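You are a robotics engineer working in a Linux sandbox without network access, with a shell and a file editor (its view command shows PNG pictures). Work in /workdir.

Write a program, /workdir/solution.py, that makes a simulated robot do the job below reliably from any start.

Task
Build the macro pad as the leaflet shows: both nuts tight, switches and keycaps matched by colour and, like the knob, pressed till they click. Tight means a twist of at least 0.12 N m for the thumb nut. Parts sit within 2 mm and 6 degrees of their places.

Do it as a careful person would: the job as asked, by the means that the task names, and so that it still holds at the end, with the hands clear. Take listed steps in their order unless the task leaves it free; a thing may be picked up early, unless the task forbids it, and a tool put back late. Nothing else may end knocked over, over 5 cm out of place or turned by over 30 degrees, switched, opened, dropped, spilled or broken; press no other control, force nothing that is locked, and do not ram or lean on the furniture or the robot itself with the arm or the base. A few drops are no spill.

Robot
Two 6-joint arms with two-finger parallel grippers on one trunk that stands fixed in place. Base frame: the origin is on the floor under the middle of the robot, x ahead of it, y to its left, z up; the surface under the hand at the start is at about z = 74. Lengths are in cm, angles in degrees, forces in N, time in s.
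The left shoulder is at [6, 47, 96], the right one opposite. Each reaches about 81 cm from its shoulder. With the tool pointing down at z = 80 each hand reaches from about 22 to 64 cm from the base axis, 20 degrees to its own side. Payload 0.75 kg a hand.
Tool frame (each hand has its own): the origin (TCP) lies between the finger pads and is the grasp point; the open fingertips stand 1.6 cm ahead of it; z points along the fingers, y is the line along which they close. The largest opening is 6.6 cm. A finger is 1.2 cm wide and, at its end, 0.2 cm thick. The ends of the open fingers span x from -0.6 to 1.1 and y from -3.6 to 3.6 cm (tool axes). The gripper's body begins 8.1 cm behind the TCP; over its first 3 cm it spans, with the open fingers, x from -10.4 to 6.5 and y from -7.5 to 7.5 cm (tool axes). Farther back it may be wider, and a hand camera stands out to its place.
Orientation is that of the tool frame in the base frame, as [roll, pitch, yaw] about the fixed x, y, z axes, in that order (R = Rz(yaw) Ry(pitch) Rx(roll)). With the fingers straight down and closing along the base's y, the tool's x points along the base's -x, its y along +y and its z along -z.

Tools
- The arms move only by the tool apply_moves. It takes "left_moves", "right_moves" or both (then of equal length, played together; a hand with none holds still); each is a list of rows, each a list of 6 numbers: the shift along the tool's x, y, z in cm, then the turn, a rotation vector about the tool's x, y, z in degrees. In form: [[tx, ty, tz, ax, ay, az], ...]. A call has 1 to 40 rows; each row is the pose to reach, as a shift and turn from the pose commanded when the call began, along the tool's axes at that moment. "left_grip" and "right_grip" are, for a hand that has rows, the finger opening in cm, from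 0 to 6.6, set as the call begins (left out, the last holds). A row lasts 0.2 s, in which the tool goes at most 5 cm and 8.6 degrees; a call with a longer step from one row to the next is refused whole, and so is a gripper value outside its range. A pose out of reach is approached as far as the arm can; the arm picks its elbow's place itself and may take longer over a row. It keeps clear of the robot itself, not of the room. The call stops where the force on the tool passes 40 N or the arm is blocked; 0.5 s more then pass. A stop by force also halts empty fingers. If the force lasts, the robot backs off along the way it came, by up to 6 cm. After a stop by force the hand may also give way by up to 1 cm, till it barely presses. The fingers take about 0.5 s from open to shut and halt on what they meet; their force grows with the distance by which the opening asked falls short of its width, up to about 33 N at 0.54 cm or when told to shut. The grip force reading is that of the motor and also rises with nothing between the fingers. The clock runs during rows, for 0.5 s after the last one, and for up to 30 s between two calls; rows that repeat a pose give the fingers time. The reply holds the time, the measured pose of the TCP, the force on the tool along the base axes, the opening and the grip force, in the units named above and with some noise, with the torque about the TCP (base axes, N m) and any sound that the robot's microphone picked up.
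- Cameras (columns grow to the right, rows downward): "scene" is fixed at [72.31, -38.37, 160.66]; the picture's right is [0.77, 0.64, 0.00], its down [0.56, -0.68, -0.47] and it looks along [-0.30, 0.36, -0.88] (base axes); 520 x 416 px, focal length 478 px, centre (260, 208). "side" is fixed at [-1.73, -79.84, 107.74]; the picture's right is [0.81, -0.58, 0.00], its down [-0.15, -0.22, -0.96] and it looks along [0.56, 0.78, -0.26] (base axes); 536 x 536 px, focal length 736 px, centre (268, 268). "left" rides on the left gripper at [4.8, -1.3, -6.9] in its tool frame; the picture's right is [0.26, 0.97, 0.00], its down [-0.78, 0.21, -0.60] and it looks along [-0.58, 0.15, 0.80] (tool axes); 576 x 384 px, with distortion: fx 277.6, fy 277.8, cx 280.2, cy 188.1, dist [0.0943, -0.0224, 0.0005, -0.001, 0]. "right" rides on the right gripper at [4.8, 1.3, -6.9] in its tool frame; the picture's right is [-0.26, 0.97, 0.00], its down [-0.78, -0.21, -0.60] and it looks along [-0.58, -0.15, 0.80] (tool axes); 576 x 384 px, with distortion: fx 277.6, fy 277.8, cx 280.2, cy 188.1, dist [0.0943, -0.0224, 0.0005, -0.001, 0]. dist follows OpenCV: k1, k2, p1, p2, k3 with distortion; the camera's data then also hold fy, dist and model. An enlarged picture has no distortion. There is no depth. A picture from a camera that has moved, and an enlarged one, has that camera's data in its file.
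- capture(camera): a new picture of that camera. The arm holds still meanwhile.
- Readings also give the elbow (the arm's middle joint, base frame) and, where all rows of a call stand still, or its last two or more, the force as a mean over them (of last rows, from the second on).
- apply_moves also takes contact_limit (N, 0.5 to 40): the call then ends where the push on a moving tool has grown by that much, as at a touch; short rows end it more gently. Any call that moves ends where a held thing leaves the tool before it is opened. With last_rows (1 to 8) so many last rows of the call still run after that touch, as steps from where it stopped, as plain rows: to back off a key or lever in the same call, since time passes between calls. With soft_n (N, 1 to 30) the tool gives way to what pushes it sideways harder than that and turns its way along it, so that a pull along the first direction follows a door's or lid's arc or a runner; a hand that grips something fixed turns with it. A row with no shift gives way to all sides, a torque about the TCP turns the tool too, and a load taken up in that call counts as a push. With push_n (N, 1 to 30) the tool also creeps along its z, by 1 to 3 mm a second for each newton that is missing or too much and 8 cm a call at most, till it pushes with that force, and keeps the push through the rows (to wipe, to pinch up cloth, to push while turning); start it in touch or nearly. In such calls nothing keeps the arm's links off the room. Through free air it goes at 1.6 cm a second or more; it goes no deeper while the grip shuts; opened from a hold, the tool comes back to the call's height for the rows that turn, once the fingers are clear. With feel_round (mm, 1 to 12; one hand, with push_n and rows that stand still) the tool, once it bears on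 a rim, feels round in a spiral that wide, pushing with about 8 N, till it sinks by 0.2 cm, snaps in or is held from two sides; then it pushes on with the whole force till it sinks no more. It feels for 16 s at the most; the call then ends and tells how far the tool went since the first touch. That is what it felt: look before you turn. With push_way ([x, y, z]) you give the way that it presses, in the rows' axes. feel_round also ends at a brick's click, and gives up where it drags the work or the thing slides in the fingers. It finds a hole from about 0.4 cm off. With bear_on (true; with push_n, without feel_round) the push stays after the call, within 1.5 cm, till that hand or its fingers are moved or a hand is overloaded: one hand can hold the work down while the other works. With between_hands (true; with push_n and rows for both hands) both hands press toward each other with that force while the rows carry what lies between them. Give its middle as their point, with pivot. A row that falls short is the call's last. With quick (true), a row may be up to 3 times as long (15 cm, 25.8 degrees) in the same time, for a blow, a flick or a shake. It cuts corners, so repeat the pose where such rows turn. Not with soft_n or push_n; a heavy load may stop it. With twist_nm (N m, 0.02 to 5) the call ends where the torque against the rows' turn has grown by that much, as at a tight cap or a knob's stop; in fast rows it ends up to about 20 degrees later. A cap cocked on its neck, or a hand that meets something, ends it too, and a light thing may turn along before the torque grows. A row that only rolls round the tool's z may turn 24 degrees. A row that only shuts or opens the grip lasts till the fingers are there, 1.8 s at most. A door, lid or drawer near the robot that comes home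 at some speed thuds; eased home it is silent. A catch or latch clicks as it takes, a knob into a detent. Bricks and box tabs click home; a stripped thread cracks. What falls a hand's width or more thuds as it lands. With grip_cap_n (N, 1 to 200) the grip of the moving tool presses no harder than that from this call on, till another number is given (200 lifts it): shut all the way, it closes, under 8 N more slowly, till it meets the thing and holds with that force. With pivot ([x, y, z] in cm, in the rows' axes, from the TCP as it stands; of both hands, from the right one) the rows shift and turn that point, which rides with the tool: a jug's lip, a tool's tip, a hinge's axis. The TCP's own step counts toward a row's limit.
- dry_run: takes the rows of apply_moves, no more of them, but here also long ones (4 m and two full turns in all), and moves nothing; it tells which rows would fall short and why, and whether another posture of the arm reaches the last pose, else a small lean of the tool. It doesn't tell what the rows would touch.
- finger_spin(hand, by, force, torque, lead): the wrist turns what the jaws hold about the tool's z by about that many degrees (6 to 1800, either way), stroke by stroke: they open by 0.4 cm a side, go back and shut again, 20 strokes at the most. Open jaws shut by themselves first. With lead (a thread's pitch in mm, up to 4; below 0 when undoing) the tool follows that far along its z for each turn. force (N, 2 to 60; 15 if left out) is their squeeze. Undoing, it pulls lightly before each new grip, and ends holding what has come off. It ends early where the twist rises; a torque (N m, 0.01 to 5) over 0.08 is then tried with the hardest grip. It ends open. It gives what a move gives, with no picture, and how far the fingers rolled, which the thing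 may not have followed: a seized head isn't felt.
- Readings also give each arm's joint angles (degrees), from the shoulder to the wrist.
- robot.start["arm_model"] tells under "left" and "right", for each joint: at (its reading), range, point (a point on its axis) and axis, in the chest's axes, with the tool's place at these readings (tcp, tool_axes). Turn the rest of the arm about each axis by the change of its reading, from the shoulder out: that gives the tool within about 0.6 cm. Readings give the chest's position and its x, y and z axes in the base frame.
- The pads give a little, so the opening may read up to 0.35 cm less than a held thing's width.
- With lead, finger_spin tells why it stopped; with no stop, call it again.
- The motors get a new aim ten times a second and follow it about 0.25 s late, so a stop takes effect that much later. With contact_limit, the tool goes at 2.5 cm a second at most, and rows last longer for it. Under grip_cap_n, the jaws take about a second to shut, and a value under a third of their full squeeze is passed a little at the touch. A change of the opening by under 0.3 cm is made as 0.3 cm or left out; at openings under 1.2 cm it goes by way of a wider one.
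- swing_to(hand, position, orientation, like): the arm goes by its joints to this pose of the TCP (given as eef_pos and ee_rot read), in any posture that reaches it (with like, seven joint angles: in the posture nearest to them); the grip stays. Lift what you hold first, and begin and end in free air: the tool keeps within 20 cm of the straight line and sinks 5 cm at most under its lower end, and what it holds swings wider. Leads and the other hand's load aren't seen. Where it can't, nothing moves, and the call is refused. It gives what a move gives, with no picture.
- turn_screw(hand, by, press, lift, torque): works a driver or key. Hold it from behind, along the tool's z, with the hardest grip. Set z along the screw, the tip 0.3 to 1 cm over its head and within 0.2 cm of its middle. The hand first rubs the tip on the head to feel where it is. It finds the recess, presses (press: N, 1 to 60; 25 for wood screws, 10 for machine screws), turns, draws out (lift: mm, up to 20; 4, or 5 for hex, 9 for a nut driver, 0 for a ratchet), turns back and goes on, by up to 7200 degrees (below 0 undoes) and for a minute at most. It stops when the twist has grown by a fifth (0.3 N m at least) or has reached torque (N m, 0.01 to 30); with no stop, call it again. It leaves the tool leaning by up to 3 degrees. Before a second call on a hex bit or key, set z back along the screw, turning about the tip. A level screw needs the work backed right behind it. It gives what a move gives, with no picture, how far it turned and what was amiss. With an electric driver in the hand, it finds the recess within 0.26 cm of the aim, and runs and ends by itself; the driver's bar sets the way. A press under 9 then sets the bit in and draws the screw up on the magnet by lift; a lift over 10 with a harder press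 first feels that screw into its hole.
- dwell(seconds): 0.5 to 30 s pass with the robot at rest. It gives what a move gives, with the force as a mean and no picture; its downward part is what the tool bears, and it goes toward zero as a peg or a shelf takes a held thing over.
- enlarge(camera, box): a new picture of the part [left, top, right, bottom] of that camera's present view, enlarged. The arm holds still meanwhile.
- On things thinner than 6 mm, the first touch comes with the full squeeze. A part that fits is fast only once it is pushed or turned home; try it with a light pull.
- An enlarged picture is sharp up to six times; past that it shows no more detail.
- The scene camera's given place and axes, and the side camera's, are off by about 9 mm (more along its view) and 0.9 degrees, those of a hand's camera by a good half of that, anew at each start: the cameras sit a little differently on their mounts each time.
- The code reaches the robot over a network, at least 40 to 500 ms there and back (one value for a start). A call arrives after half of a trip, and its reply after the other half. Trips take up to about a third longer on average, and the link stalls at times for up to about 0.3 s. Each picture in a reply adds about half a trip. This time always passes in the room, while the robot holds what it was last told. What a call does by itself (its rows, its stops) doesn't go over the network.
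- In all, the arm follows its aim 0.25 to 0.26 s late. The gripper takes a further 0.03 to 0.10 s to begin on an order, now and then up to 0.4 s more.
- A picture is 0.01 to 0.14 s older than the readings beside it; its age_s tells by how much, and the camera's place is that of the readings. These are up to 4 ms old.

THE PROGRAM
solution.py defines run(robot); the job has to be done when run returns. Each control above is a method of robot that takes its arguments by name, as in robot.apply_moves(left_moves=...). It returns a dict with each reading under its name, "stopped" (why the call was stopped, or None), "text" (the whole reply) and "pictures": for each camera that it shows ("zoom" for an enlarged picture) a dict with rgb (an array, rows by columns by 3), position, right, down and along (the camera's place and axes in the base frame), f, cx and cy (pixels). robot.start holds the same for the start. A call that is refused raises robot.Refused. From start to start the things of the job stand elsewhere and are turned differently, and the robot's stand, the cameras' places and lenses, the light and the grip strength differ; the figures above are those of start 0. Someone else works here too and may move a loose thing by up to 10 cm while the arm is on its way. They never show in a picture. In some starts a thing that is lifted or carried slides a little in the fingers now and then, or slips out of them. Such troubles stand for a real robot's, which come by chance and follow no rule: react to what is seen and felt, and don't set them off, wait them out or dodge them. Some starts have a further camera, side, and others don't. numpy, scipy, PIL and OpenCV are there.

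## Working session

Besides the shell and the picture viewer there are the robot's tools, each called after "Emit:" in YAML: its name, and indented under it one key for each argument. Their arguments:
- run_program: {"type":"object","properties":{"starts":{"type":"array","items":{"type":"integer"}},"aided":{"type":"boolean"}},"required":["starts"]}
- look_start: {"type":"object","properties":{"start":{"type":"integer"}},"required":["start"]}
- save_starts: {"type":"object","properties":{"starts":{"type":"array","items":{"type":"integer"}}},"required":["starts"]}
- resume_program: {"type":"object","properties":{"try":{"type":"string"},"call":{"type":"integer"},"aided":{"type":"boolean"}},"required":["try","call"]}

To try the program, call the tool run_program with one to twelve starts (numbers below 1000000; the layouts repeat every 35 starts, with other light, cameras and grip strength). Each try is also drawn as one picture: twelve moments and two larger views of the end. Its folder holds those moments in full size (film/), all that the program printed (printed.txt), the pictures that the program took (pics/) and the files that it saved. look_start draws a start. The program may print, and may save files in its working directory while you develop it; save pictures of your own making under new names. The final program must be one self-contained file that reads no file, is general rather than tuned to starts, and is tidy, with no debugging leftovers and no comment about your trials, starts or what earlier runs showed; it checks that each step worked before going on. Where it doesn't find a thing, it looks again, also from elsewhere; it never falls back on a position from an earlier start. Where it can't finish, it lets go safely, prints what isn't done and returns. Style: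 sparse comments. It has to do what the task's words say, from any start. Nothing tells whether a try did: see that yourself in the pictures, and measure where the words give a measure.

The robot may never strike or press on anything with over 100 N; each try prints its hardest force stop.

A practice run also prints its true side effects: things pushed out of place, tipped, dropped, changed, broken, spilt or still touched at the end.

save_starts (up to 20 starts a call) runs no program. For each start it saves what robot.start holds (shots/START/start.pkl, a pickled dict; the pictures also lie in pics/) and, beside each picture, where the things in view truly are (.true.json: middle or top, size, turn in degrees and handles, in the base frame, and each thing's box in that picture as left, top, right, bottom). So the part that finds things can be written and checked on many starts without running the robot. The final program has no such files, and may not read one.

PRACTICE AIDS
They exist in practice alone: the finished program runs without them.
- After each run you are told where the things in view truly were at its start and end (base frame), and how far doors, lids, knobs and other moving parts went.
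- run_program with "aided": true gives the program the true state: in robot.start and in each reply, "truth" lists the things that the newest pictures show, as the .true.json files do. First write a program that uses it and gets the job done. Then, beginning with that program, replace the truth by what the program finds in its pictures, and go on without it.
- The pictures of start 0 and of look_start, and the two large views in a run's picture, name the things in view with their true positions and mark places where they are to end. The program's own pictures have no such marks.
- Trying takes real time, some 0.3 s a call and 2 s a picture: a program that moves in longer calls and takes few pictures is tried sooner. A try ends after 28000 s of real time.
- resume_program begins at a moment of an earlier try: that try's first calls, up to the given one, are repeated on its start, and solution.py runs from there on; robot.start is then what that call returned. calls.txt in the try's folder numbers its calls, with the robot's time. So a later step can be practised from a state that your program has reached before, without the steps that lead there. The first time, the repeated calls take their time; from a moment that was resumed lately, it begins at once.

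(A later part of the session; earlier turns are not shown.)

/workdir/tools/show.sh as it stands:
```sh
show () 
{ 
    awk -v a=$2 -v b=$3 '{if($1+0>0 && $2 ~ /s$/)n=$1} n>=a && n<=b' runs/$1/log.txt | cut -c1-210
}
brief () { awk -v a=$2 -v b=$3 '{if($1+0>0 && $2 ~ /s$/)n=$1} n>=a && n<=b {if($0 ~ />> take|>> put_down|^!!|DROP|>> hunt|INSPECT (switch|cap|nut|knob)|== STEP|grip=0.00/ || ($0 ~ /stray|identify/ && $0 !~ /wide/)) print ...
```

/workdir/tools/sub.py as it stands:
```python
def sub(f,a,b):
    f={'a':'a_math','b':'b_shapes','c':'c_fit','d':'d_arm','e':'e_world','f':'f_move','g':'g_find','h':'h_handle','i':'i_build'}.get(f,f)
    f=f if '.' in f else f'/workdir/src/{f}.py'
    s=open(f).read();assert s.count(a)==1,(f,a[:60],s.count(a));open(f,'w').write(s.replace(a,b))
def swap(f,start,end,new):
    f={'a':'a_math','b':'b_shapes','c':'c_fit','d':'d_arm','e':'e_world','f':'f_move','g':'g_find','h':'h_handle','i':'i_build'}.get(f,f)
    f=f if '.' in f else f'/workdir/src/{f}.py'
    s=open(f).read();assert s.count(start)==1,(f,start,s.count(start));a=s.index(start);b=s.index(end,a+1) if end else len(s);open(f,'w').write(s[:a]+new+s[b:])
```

```bash
cd /workdir && PYTHONPATH=tools python - <<'EOF'
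from sub import sub
sub('j_build',"'knob': (FLOOR + 1.27, 1.3, 0.6, 0.12)","'knob': (FLOOR + 1.2, 1.37, 0.6, 0.12)")
EOF
. tools/show.sh; show 048_start159 78 178 | grep -v " 2r -> " | cut -c1-170 | head -80
```

```text
78 158s l apply 17r grip=2.20 -> [45.44, 22.1, 83.65] F[-4.8, 2.7, 0.4] Tz0.05 w2.24 g0.1 
79 158s l enlar camera=left box=[0, 37, 372, 286] 
      search case 0.73 508 [-0.07 -0.02 -0.04 -1.06  0.38 -0.09] 
      fit case 0.73 846 [-0.01 -0.01 -0.   -0.33  0.14 -0.01] 
80 162s l apply 12r -> [45.63, 22.14, 78.23] F[-0.3, -1.3, 1.6] Tz0.06 w2.24 g0.1 
      sink -0.13 [0.06 0.01 0.13] [-0.16 -0.05  0.08]
85 169s l apply 3r grip=0.00 -> [45.45, 22.21, 77.5] F[-1.3, 0.7, 4.3] Tz0.06 w0.42 g30.8 
86 172s l apply 14r -> [38.24, 22.13, 77.37] F[5.2, -3.2, -6.6] Tz-0.09 w0.42 g30.9 
87 173s l apply 1r -> [38.19, 22.11, 77.38] F[-0.4, 1.3, -2.7] Tz0.0 w0.42 g31.3 
88 175s l apply 2r grip=2.80 -> [38.21, 22.09, 77.39] F[-0.4, 1.5, -0.1] Tz-0.04 w2.82 g0.1 
89 176s l apply 5r -> [38.22, 21.96, 81.36] F[0.8, -0.2, -3.2] Tz-0.01 w2.82 g0.1 
90 179s l apply 10r grip=6.60 -> [42.0, 17.75, 93.08] F[-3.9, 3.6, 0.1] Tz0.09 w6.6 g0.1 
91 179s l enlar camera=left box=[127, 0, 430, 201] 
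      search case 0.35 384 [-0.47 -0.11  0.12  0.97  0.02  7.19] 
      fit case 0.36 644 [ 0.01  0.02  0.01  1.06  0.06 -0.08] 
92 183s l apply 12r grip=6.60 -> [41.43, 21.15, 102.61] F[-0.2, -0.7, -1.9] Tz-0.06 w6.6 g0.0 
93 183s l enlar camera=left box=[93, 0, 464, 247] 
      search case 0.85 287 [-0.51  0.39  0.05 -0.08  0.13 -4.93] 
      fit case 0.85 481 [-0.   -0.   -0.   -0.05  0.04 -0.02] 
      ENDS -0.022
<< tow 
>> locate board  [129]
<< locate board
>> take board way(left a180 l0 sl0 p1 o6.5 c1.4 None) [130]
94 190s l apply 26r grip=6.53 -> [38.88, 45.49, 83.23] F[-0.2, 0.4, 0.0] Tz0.12 w6.6 g0.1 
95 190s l enlar camera=left box=[90, 0, 454, 242] 
      search board 0.91 337 [ 0.03 -0.02 -0.1   0.    0.44  4.89] 
      fit board 0.91 565 [ 0.    0.    0.    0.03 -0.04 -0.  ] 
96 194s l apply 12r -> [38.78, 45.56, 76.58] F[1.2, -0.3, 2.2] Tz0.02 w6.6 g0.0 
      sink 0.38 [ 0.22 -0.02 -0.38] [-0.43  0.3  -0.11]
!! the board: the fingers do not get down beside the part
>> recover [137]
99 197s l apply 1r -> [38.62, 45.58, 76.19] F[-2.0, 0.3, 2.2] Tz-0.03 w6.58 g0.0 
100 199s l apply 8r -> [38.73, 45.54, 80.29] F[1.0, -0.6, -2.0] Tz-0.03 w6.6 g0.1 
<< recover 
101 205s l apply 22r grip=6.60 -> [41.78, 17.04, 92.79] F[-3.4, 3.5, -0.8] Tz-0.04 w6.6 g0.1 
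102 205s l enlar camera=left box=[130, 0, 435, 202] 
      search case 0.91 351 [ 0.01 -0.    0.   -0.17 -0.05 16.07] 
      fit case 0.91 584 [ 0.    0.   -0.    0.04  0.02 -0.01] 
103 208s l apply 8r grip=3.00 -> [42.9, 16.89, 84.41] F[-0.2, 0.2, 2.1] Tz-0.07 w2.99 g0.0 
104 208s l enlar camera=left box=[66, 0, 479, 275] 
      search case 0.87 285 [ 0.01 -0.    0.02 -0.12  0.06 -0.07] 
      fit case 0.87 476 [ 0.   -0.    0.   -0.03  0.03 -0.  ] 
   INSPECT board 0.3 [ 0.02  0.03  0.12 -1.72  1.02  0.52] 
>> locate board  [146]
<< locate board
>> take board way(left a180 l-14 sl14 p1 o6.5 c2.0 None) [147]
105 213s l apply 20r grip=6.53 -> [37.46, 44.12, 82.61] F[4.9, -1.0, -1.7] Tz0.09 w6.49 g0.1 
106 213s l enlar camera=left box=[88, 0, 455, 245] 
      search board 0.9 339 [ 0.03 -0.01  0.04  0.03 -0.25  5.06] 
      fit board 0.9 558 [-0.   -0.    0.   -0.05 -0.04  0.01] 
107 217s l apply 12r -> [38.61, 45.61, 76.59] F[-2.5, -0.2, 2.2] Tz0.01 w6.49 g0.2 
      sink 0.35 [-0.19 -0.02 -0.35] [ 0.11 -0.2  -0.14]
!! the board: the fingers do not get down beside the part
>> recover [154]
111 221s l apply 1r -> [38.97, 45.73, 76.15] F[1.1, 0.0, -0.9] Tz0.0 w6.49 g0.0 
112 223s l apply 7r -> [39.01, 45.67, 80.21] F[1.0, -0.3, -3.1] Tz0.0 w6.49 g0.0 
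<< recover 
113 229s l apply 23r grip=6.60 -> [41.76, 16.85, 93.08] F[-3.9, 5.2, -1.0] Tz-0.07 w6.49 g0.0 
114 229s l enlar camera=left box=[132, 0, 434, 200] 
      search case 0.89 351 [ 0.   -0.01 -0.01 -0.05 -0.05 16.06] 
      fit case 0.9 586 [-0.   -0.    0.   -0.09  0.    0.01] 
115 232s l apply 9r grip=3.00 -> [42.46, 17.01, 84.28] F[-1.3, -0.7, 1.6] Tz-0.07 w2.99 g0.0 
116 232s l enlar camera=left box=[72, 0, 480, 271] 
      search case 0.87 291 [-0.    0.02  0.    0.03  0.05 -0.03] 
      fit case 0.87 489 [ 0.    0.    0.    0.    0.01 -0.01] 
   INSPECT board 0.3 [ 0.03  0.04  0.14 -1.02  1.1   0.5 ] 
>> locate board  [162]
<< locate board
>> take board way(left a180 l14 sl14 p1 o6.5 c2.6 None) [162]
117 237s l apply 20r grip=6.53 -> [40.51, 46.78, 82.81] F[4.5, 0.0, -1.1] Tz0.02 w6.49 g0.0 
118 237s l enlar camera=left box=[84, 0, 457, 248] 
      search board 0.88 351 [-0.07  0.   -0.05 -0.17  0.44  4.87] 
      fit board 0.89 586 [-0.   -0.   -0.    0.04  0.01 -0.  ] 
119 241s l apply 12r -> [39.17, 45.39, 76.86] F[0.8, 0.4, 2.5] Tz0.01 w6.49 g0.2 
      sink 0.38 [ 0.    0.01 -0.38] [-0.29 -0.02 -0.08]
!! the board: the fingers do not get down beside the part
>> recover [171]
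125 248s l apply 1r -> [39.12, 45.57, 76.42] F[-1.5, 0.9, 5.2] Tz0.0 w6.48 g0.0 
126 250s l apply 7r -> [39.13, 45.53, 80.36] F[0.0, 0.9, -3.2] Tz0.0 w6.49 g0.1 
```

```bash
cd /workdir && . tools/show.sh; show 048_start143 169 222 | cut -c1-170 | head -70
```

```text
169 256s l apply 3r grip=0.00 -> [42.67, 19.05, 82.08] F[4.2, -3.8, -1.8] Tz0.01 w0.0 g18.1 
## DROP nut [43.99 17.02 81.71] over pad
!! nut: injected drop
>> recover [203]
170 257s l apply 1r -> [42.68, 19.05, 82.08] F[0.1, -0.6, -1.1] Tz-0.01 w0.0 g18.5 
171 258s l apply 2r grip=2.60 -> [42.68, 19.04, 82.09] F[1.1, -1.2, -0.8] Tz0.0 w2.58 g0.1 
172 259s l apply 4r -> [42.75, 19.0, 83.03] F[0.3, -0.3, -3.0] Tz-0.01 w2.58 g0.0 
<< recover 
173 261s l apply 9r grip=6.60 -> [44.12, 18.47, 92.17] F[0.1, -0.6, -2.6] Tz0.1 w6.6 g0.0 
174 261s l enlar camera=left box=[127, 0, 430, 201] 
      search pad 0.96 464 [ 0.04 -0.01  0.04 -0.15  0.04 16.13] 
      fit pad 0.96 770 [-0.   -0.    0.   -0.09  0.01  0.  ] 
175 264s l apply 9r grip=3.00 -> [40.71, 21.86, 82.61] F[4.0, -3.5, -1.6] Tz-0.04 w2.99 g0.0 
176 264s l enlar camera=left box=[149, 4, 389, 164] 
      search pad 0.95 340 [ 0.01 -0.03 -0.02 -0.02  0.05  0.09] 
      fit pad 0.95 565 [-0.   -0.   -0.   -0.02  0.   -0.  ] 
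   INSPECT nut 0.1 [ 0.01 -0.    0.88 -0.08  1.11 -0.03] 
>> locate nut  [209]
<< locate nut
>> take nut way(left a300 l0 sl0 p1 o3.1 c0.1 None) [209]
177 268s l apply 13r grip=3.07 -> [39.69, 7.45, 80.26] F[-2.4, 2.6, 0.1] Tz0.02 w2.99 g0.1 
178 268s l enlar camera=left box=[184, 33, 358, 148] 
      identify nut 0.72 229 [ 0.   -0.03  0.12  0.31  0.04  0.62] 
      stray None nut 0.72 [39.6   7.83 74.55] tilt 0 
179 271s l apply 11r -> [39.69, 7.39, 76.85] F[-4.7, 6.0, 9.3] Tz0.01 w2.99 g0.1 
180 272s l apply 2r -> [39.77, 7.32, 76.83] F[-4.6, 5.4, 13.6] Tz0.0 w2.99 g0.0 
181 273s l apply 2r -> [39.8, 7.29, 76.83] F[-4.2, 3.8, 9.9] Tz0.02 w2.99 g0.0 
      sink 1.02 [-0.16  0.13 -1.02] [0.26 0.28 0.29]
!! nut: the fingers do not get down beside the part
>> recover [216]
182 274s l apply 1r -> [39.92, 7.23, 76.86] F[-1.2, 0.8, 2.6] Tz-0.01 w2.99 g0.1 
183 276s l apply 8r -> [39.88, 7.29, 79.87] F[-0.5, 0.3, -3.2] Tz0.02 w2.99 g0.1 
<< recover 
184 279s l apply 14r grip=6.60 -> [44.14, 18.35, 92.23] F[5.2, -4.9, -0.7] Tz0.05 w6.6 g0.1 
185 279s l enlar camera=left box=[128, 0, 431, 202] 
      search pad 0.96 456 [-0.02  0.03  0.05 -0.14  0.02 15.91] 
      fit pad 0.96 761 [-0.   -0.    0.   -0.08  0.02 -0.  ] 
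186 282s l apply 9r grip=3.00 -> [40.5, 21.75, 82.68] F[3.7, -3.0, -1.6] Tz-0.03 w2.99 g0.1 
187 282s l enlar camera=left box=[156, 8, 393, 166] 
      search pad 0.95 326 [ 0.   -0.01 -0.01 -0.01  0.04  0.07] 
      fit pad 0.95 538 [ 0.    0.   -0.    0.01 -0.    0.  ] 
   INSPECT nut 0.11 [-0.01  0.01 -0.22 -1.08 -1.08 -0.02] 
>> locate nut  [223]
<< locate nut
>> take nut way(left a315 l0 sl0 p1 o3.1 c0.1 None) [223]
188 286s l apply 13r grip=3.07 -> [39.54, 7.59, 80.16] F[-2.7, 4.6, 1.2] Tz0.02 w2.99 g0.1 
189 286s l enlar camera=left box=[186, 41, 358, 156] 
      identify nut 0.68 229 [-0.04  0.    0.1   0.09  0.22  1.77] 
      stray None nut 0.69 [39.59  7.82 74.55] tilt 0 
190 289s l apply 11r -> [39.71, 7.47, 76.85] F[-3.3, 4.1, 9.1] Tz0.11 w2.99 g0.1 
191 290s l apply 2r -> [39.82, 7.3, 76.82] F[-5.3, 6.9, 13.0] Tz0.1 w3.03 g0.4 
192 291s l apply 2r -> [39.95, 7.21, 76.83] F[-3.3, 2.8, 12.1] Tz0.09 w2.99 g0.3 
      sink 1.02 [-0.25  0.26 -1.02] [ 0.01  0.62 -0.  ]
!! nut: the fingers do not get down beside the part
>> recover [231]
193 291s l apply 1r -> [40.05, 7.15, 76.83] F[-2.3, 3.4, 1.3] Tz-0.01 w2.99 g0.1 
194 294s l apply 8r -> [40.01, 7.16, 79.96] F[-0.4, -0.9, -2.6] Tz0.03 w2.99 g0.0 
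<< recover 
195 297s l apply 14r grip=6.60 -> [44.1, 18.44, 92.05] F[5.2, -3.5, -0.1] Tz0.07 w6.6 g0.1 
196 297s l enlar camera=left box=[127, 0, 431, 203] 
      search pad 0.96 461 [-0.   -0.03  0.04 -0.15 -0.   15.89] 
      fit pad 0.96 767 [-0.   -0.    0.   -0.09  0.01 -0.  ] 
197 300s l apply 9r grip=3.00 -> [40.41, 21.87, 82.66] F[4.5, -3.3, -0.7] Tz-0.08 w2.99 g0.1 
198 300s l enlar camera=left box=[153, 12, 389, 169] 
      search pad 0.95 311 [ 0.01  0.01  0.   -0.04  0.04  0.07] 
      fit pad 0.95 523 [ 0.   -0.    0.   -0.01 -0.01 -0.  ] 
   INSPECT nut 0.09 [ 0.   -0.01  0.89  0.11  0.34 -0.11] 
>> locate nut  [238]
<< locate nut
>> take nut way(left a285 l0 sl0 p1 o3.1 c0.2 None) [238]
```

```bash
cd /workdir && ls && wc -l src/*.py && ls runs | tail -20
```

```text
dev
pics
runs
shots
solution.py
src
start0
tools
view
    88 src/a_math.py
   182 src/b_shapes.py
   177 src/c_fit.py
   232 src/d_arm.py
   148 src/e_world.py
   124 src/f_move.py
   381 src/g_find.py
   327 src/h_handle.py
   120 src/i_tow.py
   254 src/j_build.py
  2033 total
046_start120
046_start127
046_start89
046_start92
047_start140
047_start160
047_start161
047_start163
048_start141
048_start142
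048_start143
048_start144
048_start145
048_start150
048_start151
048_start155
048_start156
048_start159
048_start162
048_start165
```

```bash
cd /workdir && cat src/a_math.py src/b_shapes.py src/c_fit.py
```

```text
import copy
import functools
import itertools

import cv2
import numpy as np
from scipy.ndimage import distance_transform_edt, map_coordinates, maximum_filter, minimum_filter
from scipy.spatial import ConvexHull
from scipy.spatial.transform import Rotation

TABLE = 74.0
UP = np.array([0.0, 0.0, 1.0])


# ---------------------------------------------------------------- geometry

def turn(vector):
    return cv2.Rodrigues(np.radians(np.asarray(vector, float)))[0]


def turn_of(R):
    return np.degrees(Rotation.from_matrix(R[:3, :3]).as_rotvec())


def frame(p=(0, 0, 0), R=None):
    M = np.eye(4)
    M[:3, 3] = p
    if R is not None:
        M[:3, :3] = R[:3, :3]
    return M


def flat(x, y, z=TABLE, yaw=0.0):
    return frame((x, y, z), turn((0, 0, yaw)))


def lifted(M, height):
    return frame((0, 0, height)) @ M


def inv(M):
    return frame(-M[:3, :3].T @ M[:3, 3], M[:3, :3].T)


def apply(M, points):
    return np.asarray(points, float) @ M[:3, :3].T + M[:3, 3]


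def step(six):
    return frame(six[:3], turn(six[3:]))


def gap(A, B):
    """Shift and turn from A to B, in A's axes."""
    D = inv(A) @ B
    return np.r_[D[:3, 3], turn_of(D)]


def yaw_of(M):
    return np.degrees(np.arctan2(M[1, 0] - M[0, 1], M[0, 0] + M[1, 1]))


def tilt_of(M):
    return np.degrees(np.arccos(np.clip(M[2, 2], -1, 1)))


def wrap(angle, period=360.0):
    return (angle + period / 2) % period - period / 2


def norm(v):
    return float(np.linalg.norm(v))


def unit(v):
    v = np.asarray(v, float)
    return v / (np.linalg.norm(v, axis=-1, keepdims=True) + 1e-12)


def planar(points):
    """Places on the table, as complex numbers."""
    return np.asarray(points)[..., 0] + 1j * np.asarray(points)[..., 1]


def margin(spots, centre, axis, half):
    """Distance of planar spots from a rectangle."""
    local = (spots - centre) / axis
    return np.hypot(np.maximum(np.abs(local.real) - half[0], 0), np.maximum(np.abs(local.imag) - half[1], 0))
# ---------------------------------------------------------------- shapes of the parts

class Shape:
    """Edges with the normals of their two faces, and convex solids that hide what is behind."""

    def __init__(self):
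        self.edges, self.solids, self.arrays = [], [], None
        self.points = np.zeros((0, 3))

    def table(self):
        if self.arrays is None:
            self.arrays = [np.array(column) for column in zip(*self.edges)]
        return self.arrays

    def line(self, a, b, n1=UP, n2=UP, sharp=True):
        self.edges.append((np.array(a, float), np.array(b, float), n1, n2, sharp))

    def paint(self, ring, normal=UP):
        for a, b in zip(ring, np.roll(ring, -1, 0)):
            self.line(a, b, normal, normal)
        return self

    def solid(self, *rings):
        planes = ConvexHull(np.vstack(rings)).equations
        self.solids.append(np.unique(planes.round(5), axis=0))
        self.points = np.vstack([self.points, *rings])
        return self

    def body(self, *rings, convex=True, foot=True):
        """A body through rings that run anticlockwise, from the bottom up."""
        sides = [unit(np.cross(np.roll(lo + hi, -1, 0) - lo - hi, hi - lo)) for lo, hi in zip(rings, rings[1:])]
        faces = [np.tile(-UP, (len(rings[0]), 1)), *sides, np.tile(UP, (len(rings[0]), 1))]
        for k, ring in enumerate(rings):
            for i, (a, b) in enumerate(zip(ring, np.roll(ring, -1, 0))):
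                if k or foot:
                    self.line(a, b, faces[k][i], faces[k + 1][i], faces[k][i] @ faces[k + 1][i] < 0.95)
                if k < len(sides):
                    self.line(a, rings[k + 1][i], sides[k][i - 1], sides[k][i], sides[k][i - 1] @ sides[k][i] < 0.8)
        return self.solid(*rings) if convex else self

    def joined(self, other, pose, own=True, new=True):
        """Both shapes as one, with the edges of this one, of the new one, or both."""
        shape, R = Shape(), pose[:3, :3]
        edges = [(apply(pose, a), apply(pose, b), R @ n1, R @ n2, sharp) for a, b, n1, n2, sharp in other.edges]
        shape.edges = self.edges * own + edges * new
        shape.solids = self.solids + [planes @ inv(pose) for planes in other.solids]
        shape.points = np.vstack([self.points, apply(pose, other.points)])
        return shape

    def distance(self, points):
        return np.min([(points @ planes[:, :3].T + planes[:, 3]).max(-1) for planes in self.solids], 0)


def polygon(corners, z):
    return np.array([(x, y, z) for x, y in corners], float)


def oblong(x0, x1, y0, y1, z):
    return polygon([(x0, y0), (x1, y0), (x1, y1), (x0, y1)], z)


def square(half, z, at=(0, 0), cut=0.0):
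    h, c = half, half - cut
    corners = [(-c, -h), (c, -h), (h, -c), (h, c), (c, h), (-c, h), (-h, c), (-h, -c)]
    return polygon(corners if cut else corners[::2], z) + (*at, 0)


def circle(radius, z, at=(0, 0), sides=24):
    angles = np.linspace(0, 2 * np.pi, sides, endpoint=False)
    return polygon(zip(at[0] + radius * np.cos(angles), at[1] + radius * np.sin(angles)), z)


SEATS = {'red': (-3.9, 1.6), 'orange': (-1.3, 1.6), 'yellow': (1.3, 1.6), 'green': (-3.9, -1.6),
         'blue': (-1.3, -1.6), 'purple': (1.3, -1.6), 'pink': (3.9, -1.6)}
ENCODER, STUDS = (3.9, 1.6), ((-6.4, 0.0), (6.4, 0.0))
FLOOR, RIM, DECK, STUD_TOP = 1.2, 1.8, 2.3, 3.3
PAD_X, TIP_Z = 0.36, 1.665


def case_shape():
    long, wide, x, y, notch, usb = 7.8, 3.3, 5.36, 2.66, 1.51, (-4.07, -2.95)
    shape = Shape().body(oblong(-long, long, -wide, wide, 0.2), oblong(-long, long, -wide, wide, 0.79))
    shape.solid(oblong(-long, long, -wide, wide, 0.2), oblong(-long, long, -wide, wide, FLOOR))
    for wall in ([(-long, -wide), (-notch, -wide), (-notch, -y), (-x, -y), (-x, y), (usb[0], y), (usb[0], wide), (-long, wide)],
                 [(usb[1], y), (-notch, y), (-notch, wide), (usb[1], wide)],
                 [(long, wide), (notch, wide), (notch, y), (x, y), (x, -y), (notch, -y), (notch, -wide), (long, -wide)]):
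        shape.body(polygon(wall, FLOOR), polygon(wall, RIM), convex=False)
    for block in ((-long, -x, -wide, wide), (x, long, -wide, wide), (-long, -notch, -wide, -y), (notch, long, -wide, -y),
                  (notch, long, y, wide), (usb[1], -notch, y, wide), (-long, usb[0], y, wide)):
        shape.solid(oblong(*block, 0.2), oblong(*block, RIM))
    for x0, x1, side in ((-notch, notch, wide), (-notch, notch, -wide), (*usb, wide)):
        shape.line((x0, side, FLOOR), (x1, side, FLOOR))
    for at in STUDS:
        shape.body(circle(0.25, RIM, at, 12), circle(0.25, 3.18, at, 12), circle(0.15, STUD_TOP, at, 12))
    return shape


def encoder_shape():
    shape = Shape().body(square(0.66, 0.5, ENCODER), square(0.66, 1.17, ENCODER))
    return shape.body(circle(0.3, 1.17, ENCODER, 16), circle(0.3, 2.45, ENCODER, 16), circle(0.22, 2.57, ENCODER, 16))


def board_shape():
    shape = encoder_shape().body(oblong(-5.3, 5.3, -2.6, 2.6, 0.03), oblong(-5.3, 5.3, -2.6, 2.6, 0.5))
    for x, y in SEATS.values():
        for dx, dy in ((0.4, 0), (0, 0.4), (-0.4, 0), (0, -0.4)):
            shape.paint(circle(0.135, 0.5, (x + dx, y + dy), 8))
    return shape.body(oblong(-3.94, -3.12, 2.6, 3.06, 0.06), oblong(-3.94, -3.12, 2.6, 3.06, 0.28))


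def plate_shape():
    shape = Shape().body(oblong(-7.4, 7.4, -2.9, 2.9, 0.015), oblong(-7.4, 7.4, -2.9, 2.9, 0.5))
    for at in SEATS.values():
        shape.paint(square(1.09, 0.5, at))
    for at in STUDS:
        shape.paint(circle(0.288, 0.5, at, 12))
    return shape.paint(square(0.82, 0.5, ENCODER))


def hollows_shape():
    """The edges that show inside the plate's holes."""
    shape = Shape()
    for at, half in [(at, 0.72) for at in SEATS.values()] + [(ENCODER, 0.82)]:
        top, foot = square(half, DECK, at), square(half, RIM, at)
        shape.paint(top).paint(foot).paint(square(half, RIM - 0.1, at))
        for a, b in zip(top, foot):
            shape.line(a, b)
    return shape


def stem_shape():
    a, t = 0.2, 0.065
    cross = [(a, -t), (a, t), (t, t), (t, a), (-t, a), (-t, t), (-a, t), (-a, -t), (-t, -t), (-t, -a), (t, -a), (t, -t)]
    shape = Shape().body(polygon(cross, 1.15), polygon(cross, 1.5), convex=False, foot=False)
    shape.solid(oblong(-a, a, -t, t, 1.15), oblong(-a, a, -t, t, 1.5)).solid(oblong(-t, t, -a, a, 1.15), oblong(-t, t, -a, a, 1.5))
    return shape.paint(square(0.341, 1.155))


def switch_shape():
    shape = stem_shape().body(square(0.6, 0, cut=0.045), square(0.7, 0.11, cut=0.055), square(0.7, 0.485, cut=0.055))
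    shape.body(square(0.78, 0.485), square(0.78, 0.595))
    return shape.body(square(0.757, 0.595, cut=0.085), square(0.757, 0.85, cut=0.085), square(0.59, 1.15, cut=0.085))


def cap_shape():
    shape = Shape().body(square(0.9, 0.02, cut=0.077), square(0.9, 0.47, cut=0.077), square(0.707, 1.15, cut=0.072))
    return shape.paint(square(0.765, 0.02, cut=0.07), -UP).paint(square(0.4, 0.04, cut=0.08), -UP)


def nut_shape():
    shape = Shape().body(circle(0.89, 0.05), circle(0.89, 0.925), circle(0.844, 1.0))
    return shape.paint(circle(0.289, 1.0, sides=12)).paint(circle(0.37, 0.05, sides=12), -UP)


def knob_shape():
    shape = Shape().body(circle(0.95, 0.05), circle(0.95, 1.38)).paint(circle(0.39, 0.01, sides=12), -UP)
    return shape.body(circle(0.92, 1.38), circle(0.92, 1.58), circle(0.84, 1.66), foot=False)


def knurled(shape, radius, top):
    lines = Shape()
    for a, b in zip(circle(radius, 0.15, sides=10), circle(radius, top, sides=10)):
        lines.line(a, b, unit(a * (1, 1, 0)), unit(a * (1, 1, 0)))
    return shape.joined(lines, np.eye(4))


def finger_shape(opening, extra=0.0):
    shape, grow = Shape(), np.array([-extra, extra])
    for side in (1, -1):
        root, tip = (sorted(side * (opening / 2 + grow + y)) for y in ((0.551, 2.781), (-0.004, 0.175)))
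        shape.body(oblong(*grow + (-2.158, 1.997), *root, -4.1), oblong(*grow + (-0.132, 0.862), *tip, TIP_Z + extra))
    shape.edges = [(*edge[:4], False) for edge in shape.edges if max(edge[0][2], edge[1][2]) > 0]
    return shape


SHAPES = {'case': case_shape(), 'board': board_shape(), 'plate': plate_shape(), 'switch': switch_shape(),
          'cap': cap_shape(), 'nut': nut_shape(), 'knob': knob_shape(), 'stem': stem_shape(),
          'tray': Shape().solid(oblong(-6.5, 6.5, -12.2, 12.2, 0), oblong(-6.5, 6.5, -12.2, 12.2, 1.3))}
KNURLED = {'nut': knurled(SHAPES['nut'], 0.89, 0.85), 'knob': knurled(SHAPES['knob'], 0.95, 1.3)}
BENEATH = hollows_shape().joined(SHAPES['case'], np.eye(4)).joined(encoder_shape(), frame(FLOOR * UP))


# ---------------------------------------------------------------- fitting shapes to pictures

class Picture:
    def __init__(self, data):
        self.rgb = np.ascontiguousarray(data['rgb'])
        self.f, self.c = data['f'], np.array([data['cx'], data['cy']]) - 0.5
        self.size = np.array(self.rgb.shape[1::-1])
        gain = np.clip(150 / (np.percentile(self.rgb[::4, ::4].max(2), 80) + 1), 1, 3)
        smooth = cv2.GaussianBlur(np.minimum(self.rgb * np.float32(gain / 255), 1), (0, 0), 0.7)
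        self.lab = cv2.cvtColor(smooth, cv2.COLOR_RGB2Lab)
        self.blockers, self.known, self.maps = [], [], {}

    def project(self, points):
        return self.f * points[..., :2] / np.maximum(points[..., 2:], 0.1) + self.c

    def ray(self, pixel):
        pixel = np.asarray(pixel, float)
        return np.concatenate([(pixel - self.c) / self.f, np.ones(pixel.shape[:-1] + (1,))], -1)

    def inside(self, pixels, margin=0):
        return np.all((pixels >= margin) & (pixels <= self.size - 1 - margin), -1)

    def read(self, pixels, image=None):
        maps = np.asarray(pixels, np.float32).reshape(len(pixels), -1, 2)
        values = cv2.remap(self.lab if image is None else image, maps, None, cv2.INTER_LINEAR,
                           borderMode=cv2.BORDER_REPLICATE)
        return values.reshape(np.shape(pixels)[:-1] + values.shape[2:])


def hidden(points, blockers, slack=0.03):
    """Which points (camera frame) lie behind one of the (shape, pose) pairs."""
    out = np.zeros(len(points), bool)
    for shape, pose in blockers:
        back = inv(pose)
        eye, rays = back[:3, 3], points @ back[:3, :3].T
        for planes in shape.solids:
            room = -(planes[:, :3] @ eye + planes[:, 3] + slack)
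            rate = rays @ planes[:, :3].T
            hit = room / np.where(np.abs(rate) < 1e-9, 1e-9, rate)
            enter = np.where(rate < 0, hit, 0).max(1)
            leave = np.where(rate >= 0, hit, 1).min(1)
            out |= enter < np.minimum(leave, 1)
    return out


def outline(pic, shape, pose, spacing=5.0, blockers=()):
    """Sample points on the edges that the picture should show, with their edge's number."""
    a, b, n1, n2, sharp = shape.table()
    eye = inv(pose)[:3, 3]
    sight = unit(eye - (a + b) / 2)
    f1, f2 = (n1 * sight).sum(1), (n2 * sight).sum(1)
    shown = np.flatnonzero((np.maximum(f1, f2) > np.where(sharp, 0.08, 0)) & (sharp | (f1 * f2 <= 0)))
    length = np.linalg.norm(pic.project(apply(pose, a[shown])) - pic.project(apply(pose, b[shown])), axis=1)
    total = np.cumsum(np.minimum(length, 3000))
    marks = np.arange(spacing / 2, total[-1] if len(total) else 0, spacing)
    slot = np.searchsorted(total, marks)
    edge = shown[slot]
    share = (total[slot] - marks) / np.minimum(length, 3000)[slot]
    points = a[edge] + (b - a)[edge] * share[:, None]
    seen = apply(pose, points)
    keep = pic.inside(pic.project(seen), 3) & (seen[:, 2] > 1)
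    keep[keep] = ~hidden(seen[keep], [(shape, pose), *pic.blockers, *blockers])
    return points[keep], unit(b - a)[edge[keep]], edge[keep]


def across(pic, pose, points, tangents):
    pixels = pic.project(apply(pose, points))
    along = unit(pic.project(apply(pose, points + 0.01 * tangents)) - pixels)
    return pixels, along, np.c_[-along[:, 1], along[:, 0]]


def find_edges(pic, pixels, along, normal, reach, count=3):
    """The strongest colour steps across each sample: their offsets and strengths."""
    stride = max(1.0, reach / 14)
    offsets = np.arange(-np.ceil(reach / stride) - 2, np.ceil(reach / stride) + 3) * stride
    grid = (pixels[:, None, None] + offsets[None, :, None, None] * normal[:, None, None]
            + np.array([-2.0, 0, 2.0])[None, None, :, None] * along[:, None, None])
    profile = pic.read(grid).mean(2) * (0.8, 1, 1)
    slope = np.linalg.norm(profile[:, 2:] - profile[:, :-2], axis=2)
    left, mid, right = slope[:, :-2], slope[:, 1:-1], slope[:, 2:]
    peak = np.where((mid >= left) & (mid > right), mid, 0)
    fine = offsets[2:-2] + stride * np.clip(0.5 * (left - right) / np.minimum(left + right - 2 * mid, -1e-6), -0.5, 0.5)
    best = np.argsort(-peak, 1)[:, :count]
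    return np.take_along_axis(fine, best, 1), np.take_along_axis(peak, best, 1)


class Fit:
    def __init__(self, pose, info=None, score=0.0, count=0):
        self.pose, self.info, self.score, self.count = pose, info, score, count

    def turned(self, angle):
        both = np.kron(np.eye(2), turn((0, 0, angle)))
        return Fit(self.pose @ flat(0, 0, 0, angle), both.T @ self.info @ both, self.score, self.count)


def fit(pic, shape, pose, spread, reach=0.3, blockers=(), prior=None, spacing=5.0):
    """Refine a pose (camera frame). Spread: how far it may lie from the prior, in its own axes."""
    prior = pose if prior is None else prior
    stiff = np.diag(1 / np.asarray(spread, float) ** 2)
    scale = pic.f / norm(pose[:3, 3])
    last = max(2.5, 0.035 * scale)
    span = max(reach * scale, last)
    for span in np.geomspace(span, last, 2 + int(np.log(span / last) / 0.45)):
        points, tangents, _ = outline(pic, shape, pose, spacing, blockers)
        if len(points) < 12:
            return Fit(pose)
        pixels, along, normal = across(pic, pose, points, tangents)
        offset, strength = find_edges(pic, pixels, along, normal, span)
        trust = strength ** 2 / (strength ** 2 + 9.0) * (strength / (strength.max(1, keepdims=True) + 1e-6)) ** 0.5
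        target = (pixels * normal).sum(1)[:, None] + offset
        for width in np.array([0.6, 0.45, 0.35, 0.3]) * span:
            seen = apply(pose, points)
            miss = target - (pic.project(seen) * normal).sum(1)[:, None]
            weight = trust * np.exp(-0.5 * (miss / width) ** 2)
            weight = weight / (weight.sum(1, keepdims=True) + 0.15)
            pull = pic.f / seen[:, 2:] * np.c_[normal, -(normal * seen[:, :2]).sum(1) / seen[:, 2]] @ pose[:3, :3]
            J = np.c_[pull, np.radians(np.cross(points, pull))]
            noise = (2.0 * width) ** 2 * max(1.0, len(points) / 150)
            info = (J * weight.sum(1)[:, None]).T @ J / noise
            push = J.T @ (weight * miss).sum(1) / noise + stiff @ gap(pose, prior)
            pose = pose @ step(np.linalg.solve(info + stiff, push))
    match = (trust * np.exp(-0.5 * (miss / (0.5 * last)) ** 2)).max(1)
    return Fit(pose, info, float(match.mean()), len(points))


def cells(pic, shape, pose, shrink, spacing, blockers=()):
    """Direction, row and column of an outline's samples in the edge maps."""
    pixels, _, normal = across(pic, pose, *outline(pic, shape, pose, spacing * shrink, blockers)[:2])
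    u, v = np.round((pixels + 0.5) / shrink - 0.5).astype(int).T
    return np.round(np.arctan2(normal[:, 1], normal[:, 0]) * 8 / np.pi).astype(int) % 8, v, u


def known_edges(pic, shrink):
    known = np.zeros((8, *(pic.size[::-1] // shrink).astype(int) + 2), bool)
    for shape, pose in pic.known:
        known[cells(pic, shape, pose, shrink, 0.8)] = True
    return maximum_filter(known, 3, mode='wrap')


def edge_maps(pic, shrink):
    """Edge strength across each of eight directions, saturated and widened; edges of known things are left out."""
    small = cv2.resize(pic.lab, None, fx=1 / shrink, fy=1 / shrink, interpolation=cv2.INTER_AREA) * np.float32((0.8, 1, 1))
    gx, gy = (cv2.Sobel(small, cv2.CV_32F, *d, scale=0.25) for d in ((1, 0), (0, 1)))
    xx, xy, yy = (gx * gx).sum(2), (gx * gy).sum(2), (gy * gy).sum(2)
    maps = []
    for angle in np.arange(8) * np.pi / 8:
        power = xx * np.cos(angle) ** 2 + xy * np.sin(2 * angle) + yy * np.sin(angle) ** 2
        share = (power / (xx + yy + 1e-6)) ** 3
        maps.append(cv2.GaussianBlur((share * power / (power + 30)).astype(np.float32), (0, 0), 0.8))
    return np.array(maps) * (1 - np.float32(0.75) * known_edges(pic, shrink)[:, :len(small), :small.shape[1]])


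def search(pic, shape, poses, radius, spread, grain=0.1, tries=3, blockers=()):
    """Slide the outlines of the poses over the picture; refine the best places. Best fit first."""
    scale = pic.f / norm(poses[0][:3, 3])
    shrink = max(1.0, round(2 * grain * scale) / 2)
    n = int(np.ceil(radius * scale / shrink))
    if shrink not in pic.maps:
        pic.maps[shrink] = edge_maps(pic, shrink)
    maps = np.pad(pic.maps[shrink], ((0, 0), (n + 1, n + 1), (n + 1, n + 1)))
    windows = np.lib.stride_tricks.sliding_window_view(maps, (2 * n + 1, 2 * n + 1), (1, 2))
    peaks = []
    for pose in poses:
        way, v, u = cells(pic, shape, pose, shrink, 2.5, blockers)
        if len(way) < 12:
            continue
        score = windows[way, v + 1, u + 1].mean(0)
        rows, columns = np.nonzero(score >= cv2.dilate(score, np.ones((5, 5))))
        for k in np.argsort(-score[rows, columns])[:tries]:
            sight = pic.ray(pic.project(pose[:3, 3]) + shrink * (np.array([columns[k], rows[k]]) - n))
            peaks.append((score[rows[k], columns[k]], len(way), frame(unit(sight) * norm(pose[:3, 3]), pose)))
    usual = np.median([peak[1] for peak in peaks] or [1])
    peaks.sort(key=lambda peak: -peak[0] * min(1, peak[1] / usual))
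    fits = [fit(pic, shape, pose, spread, 2.5 * grain, blockers) for _, _, pose in peaks[:tries]]
    return sorted(fits, key=lambda f: -f.score) or [Fit(poses[0])]
```

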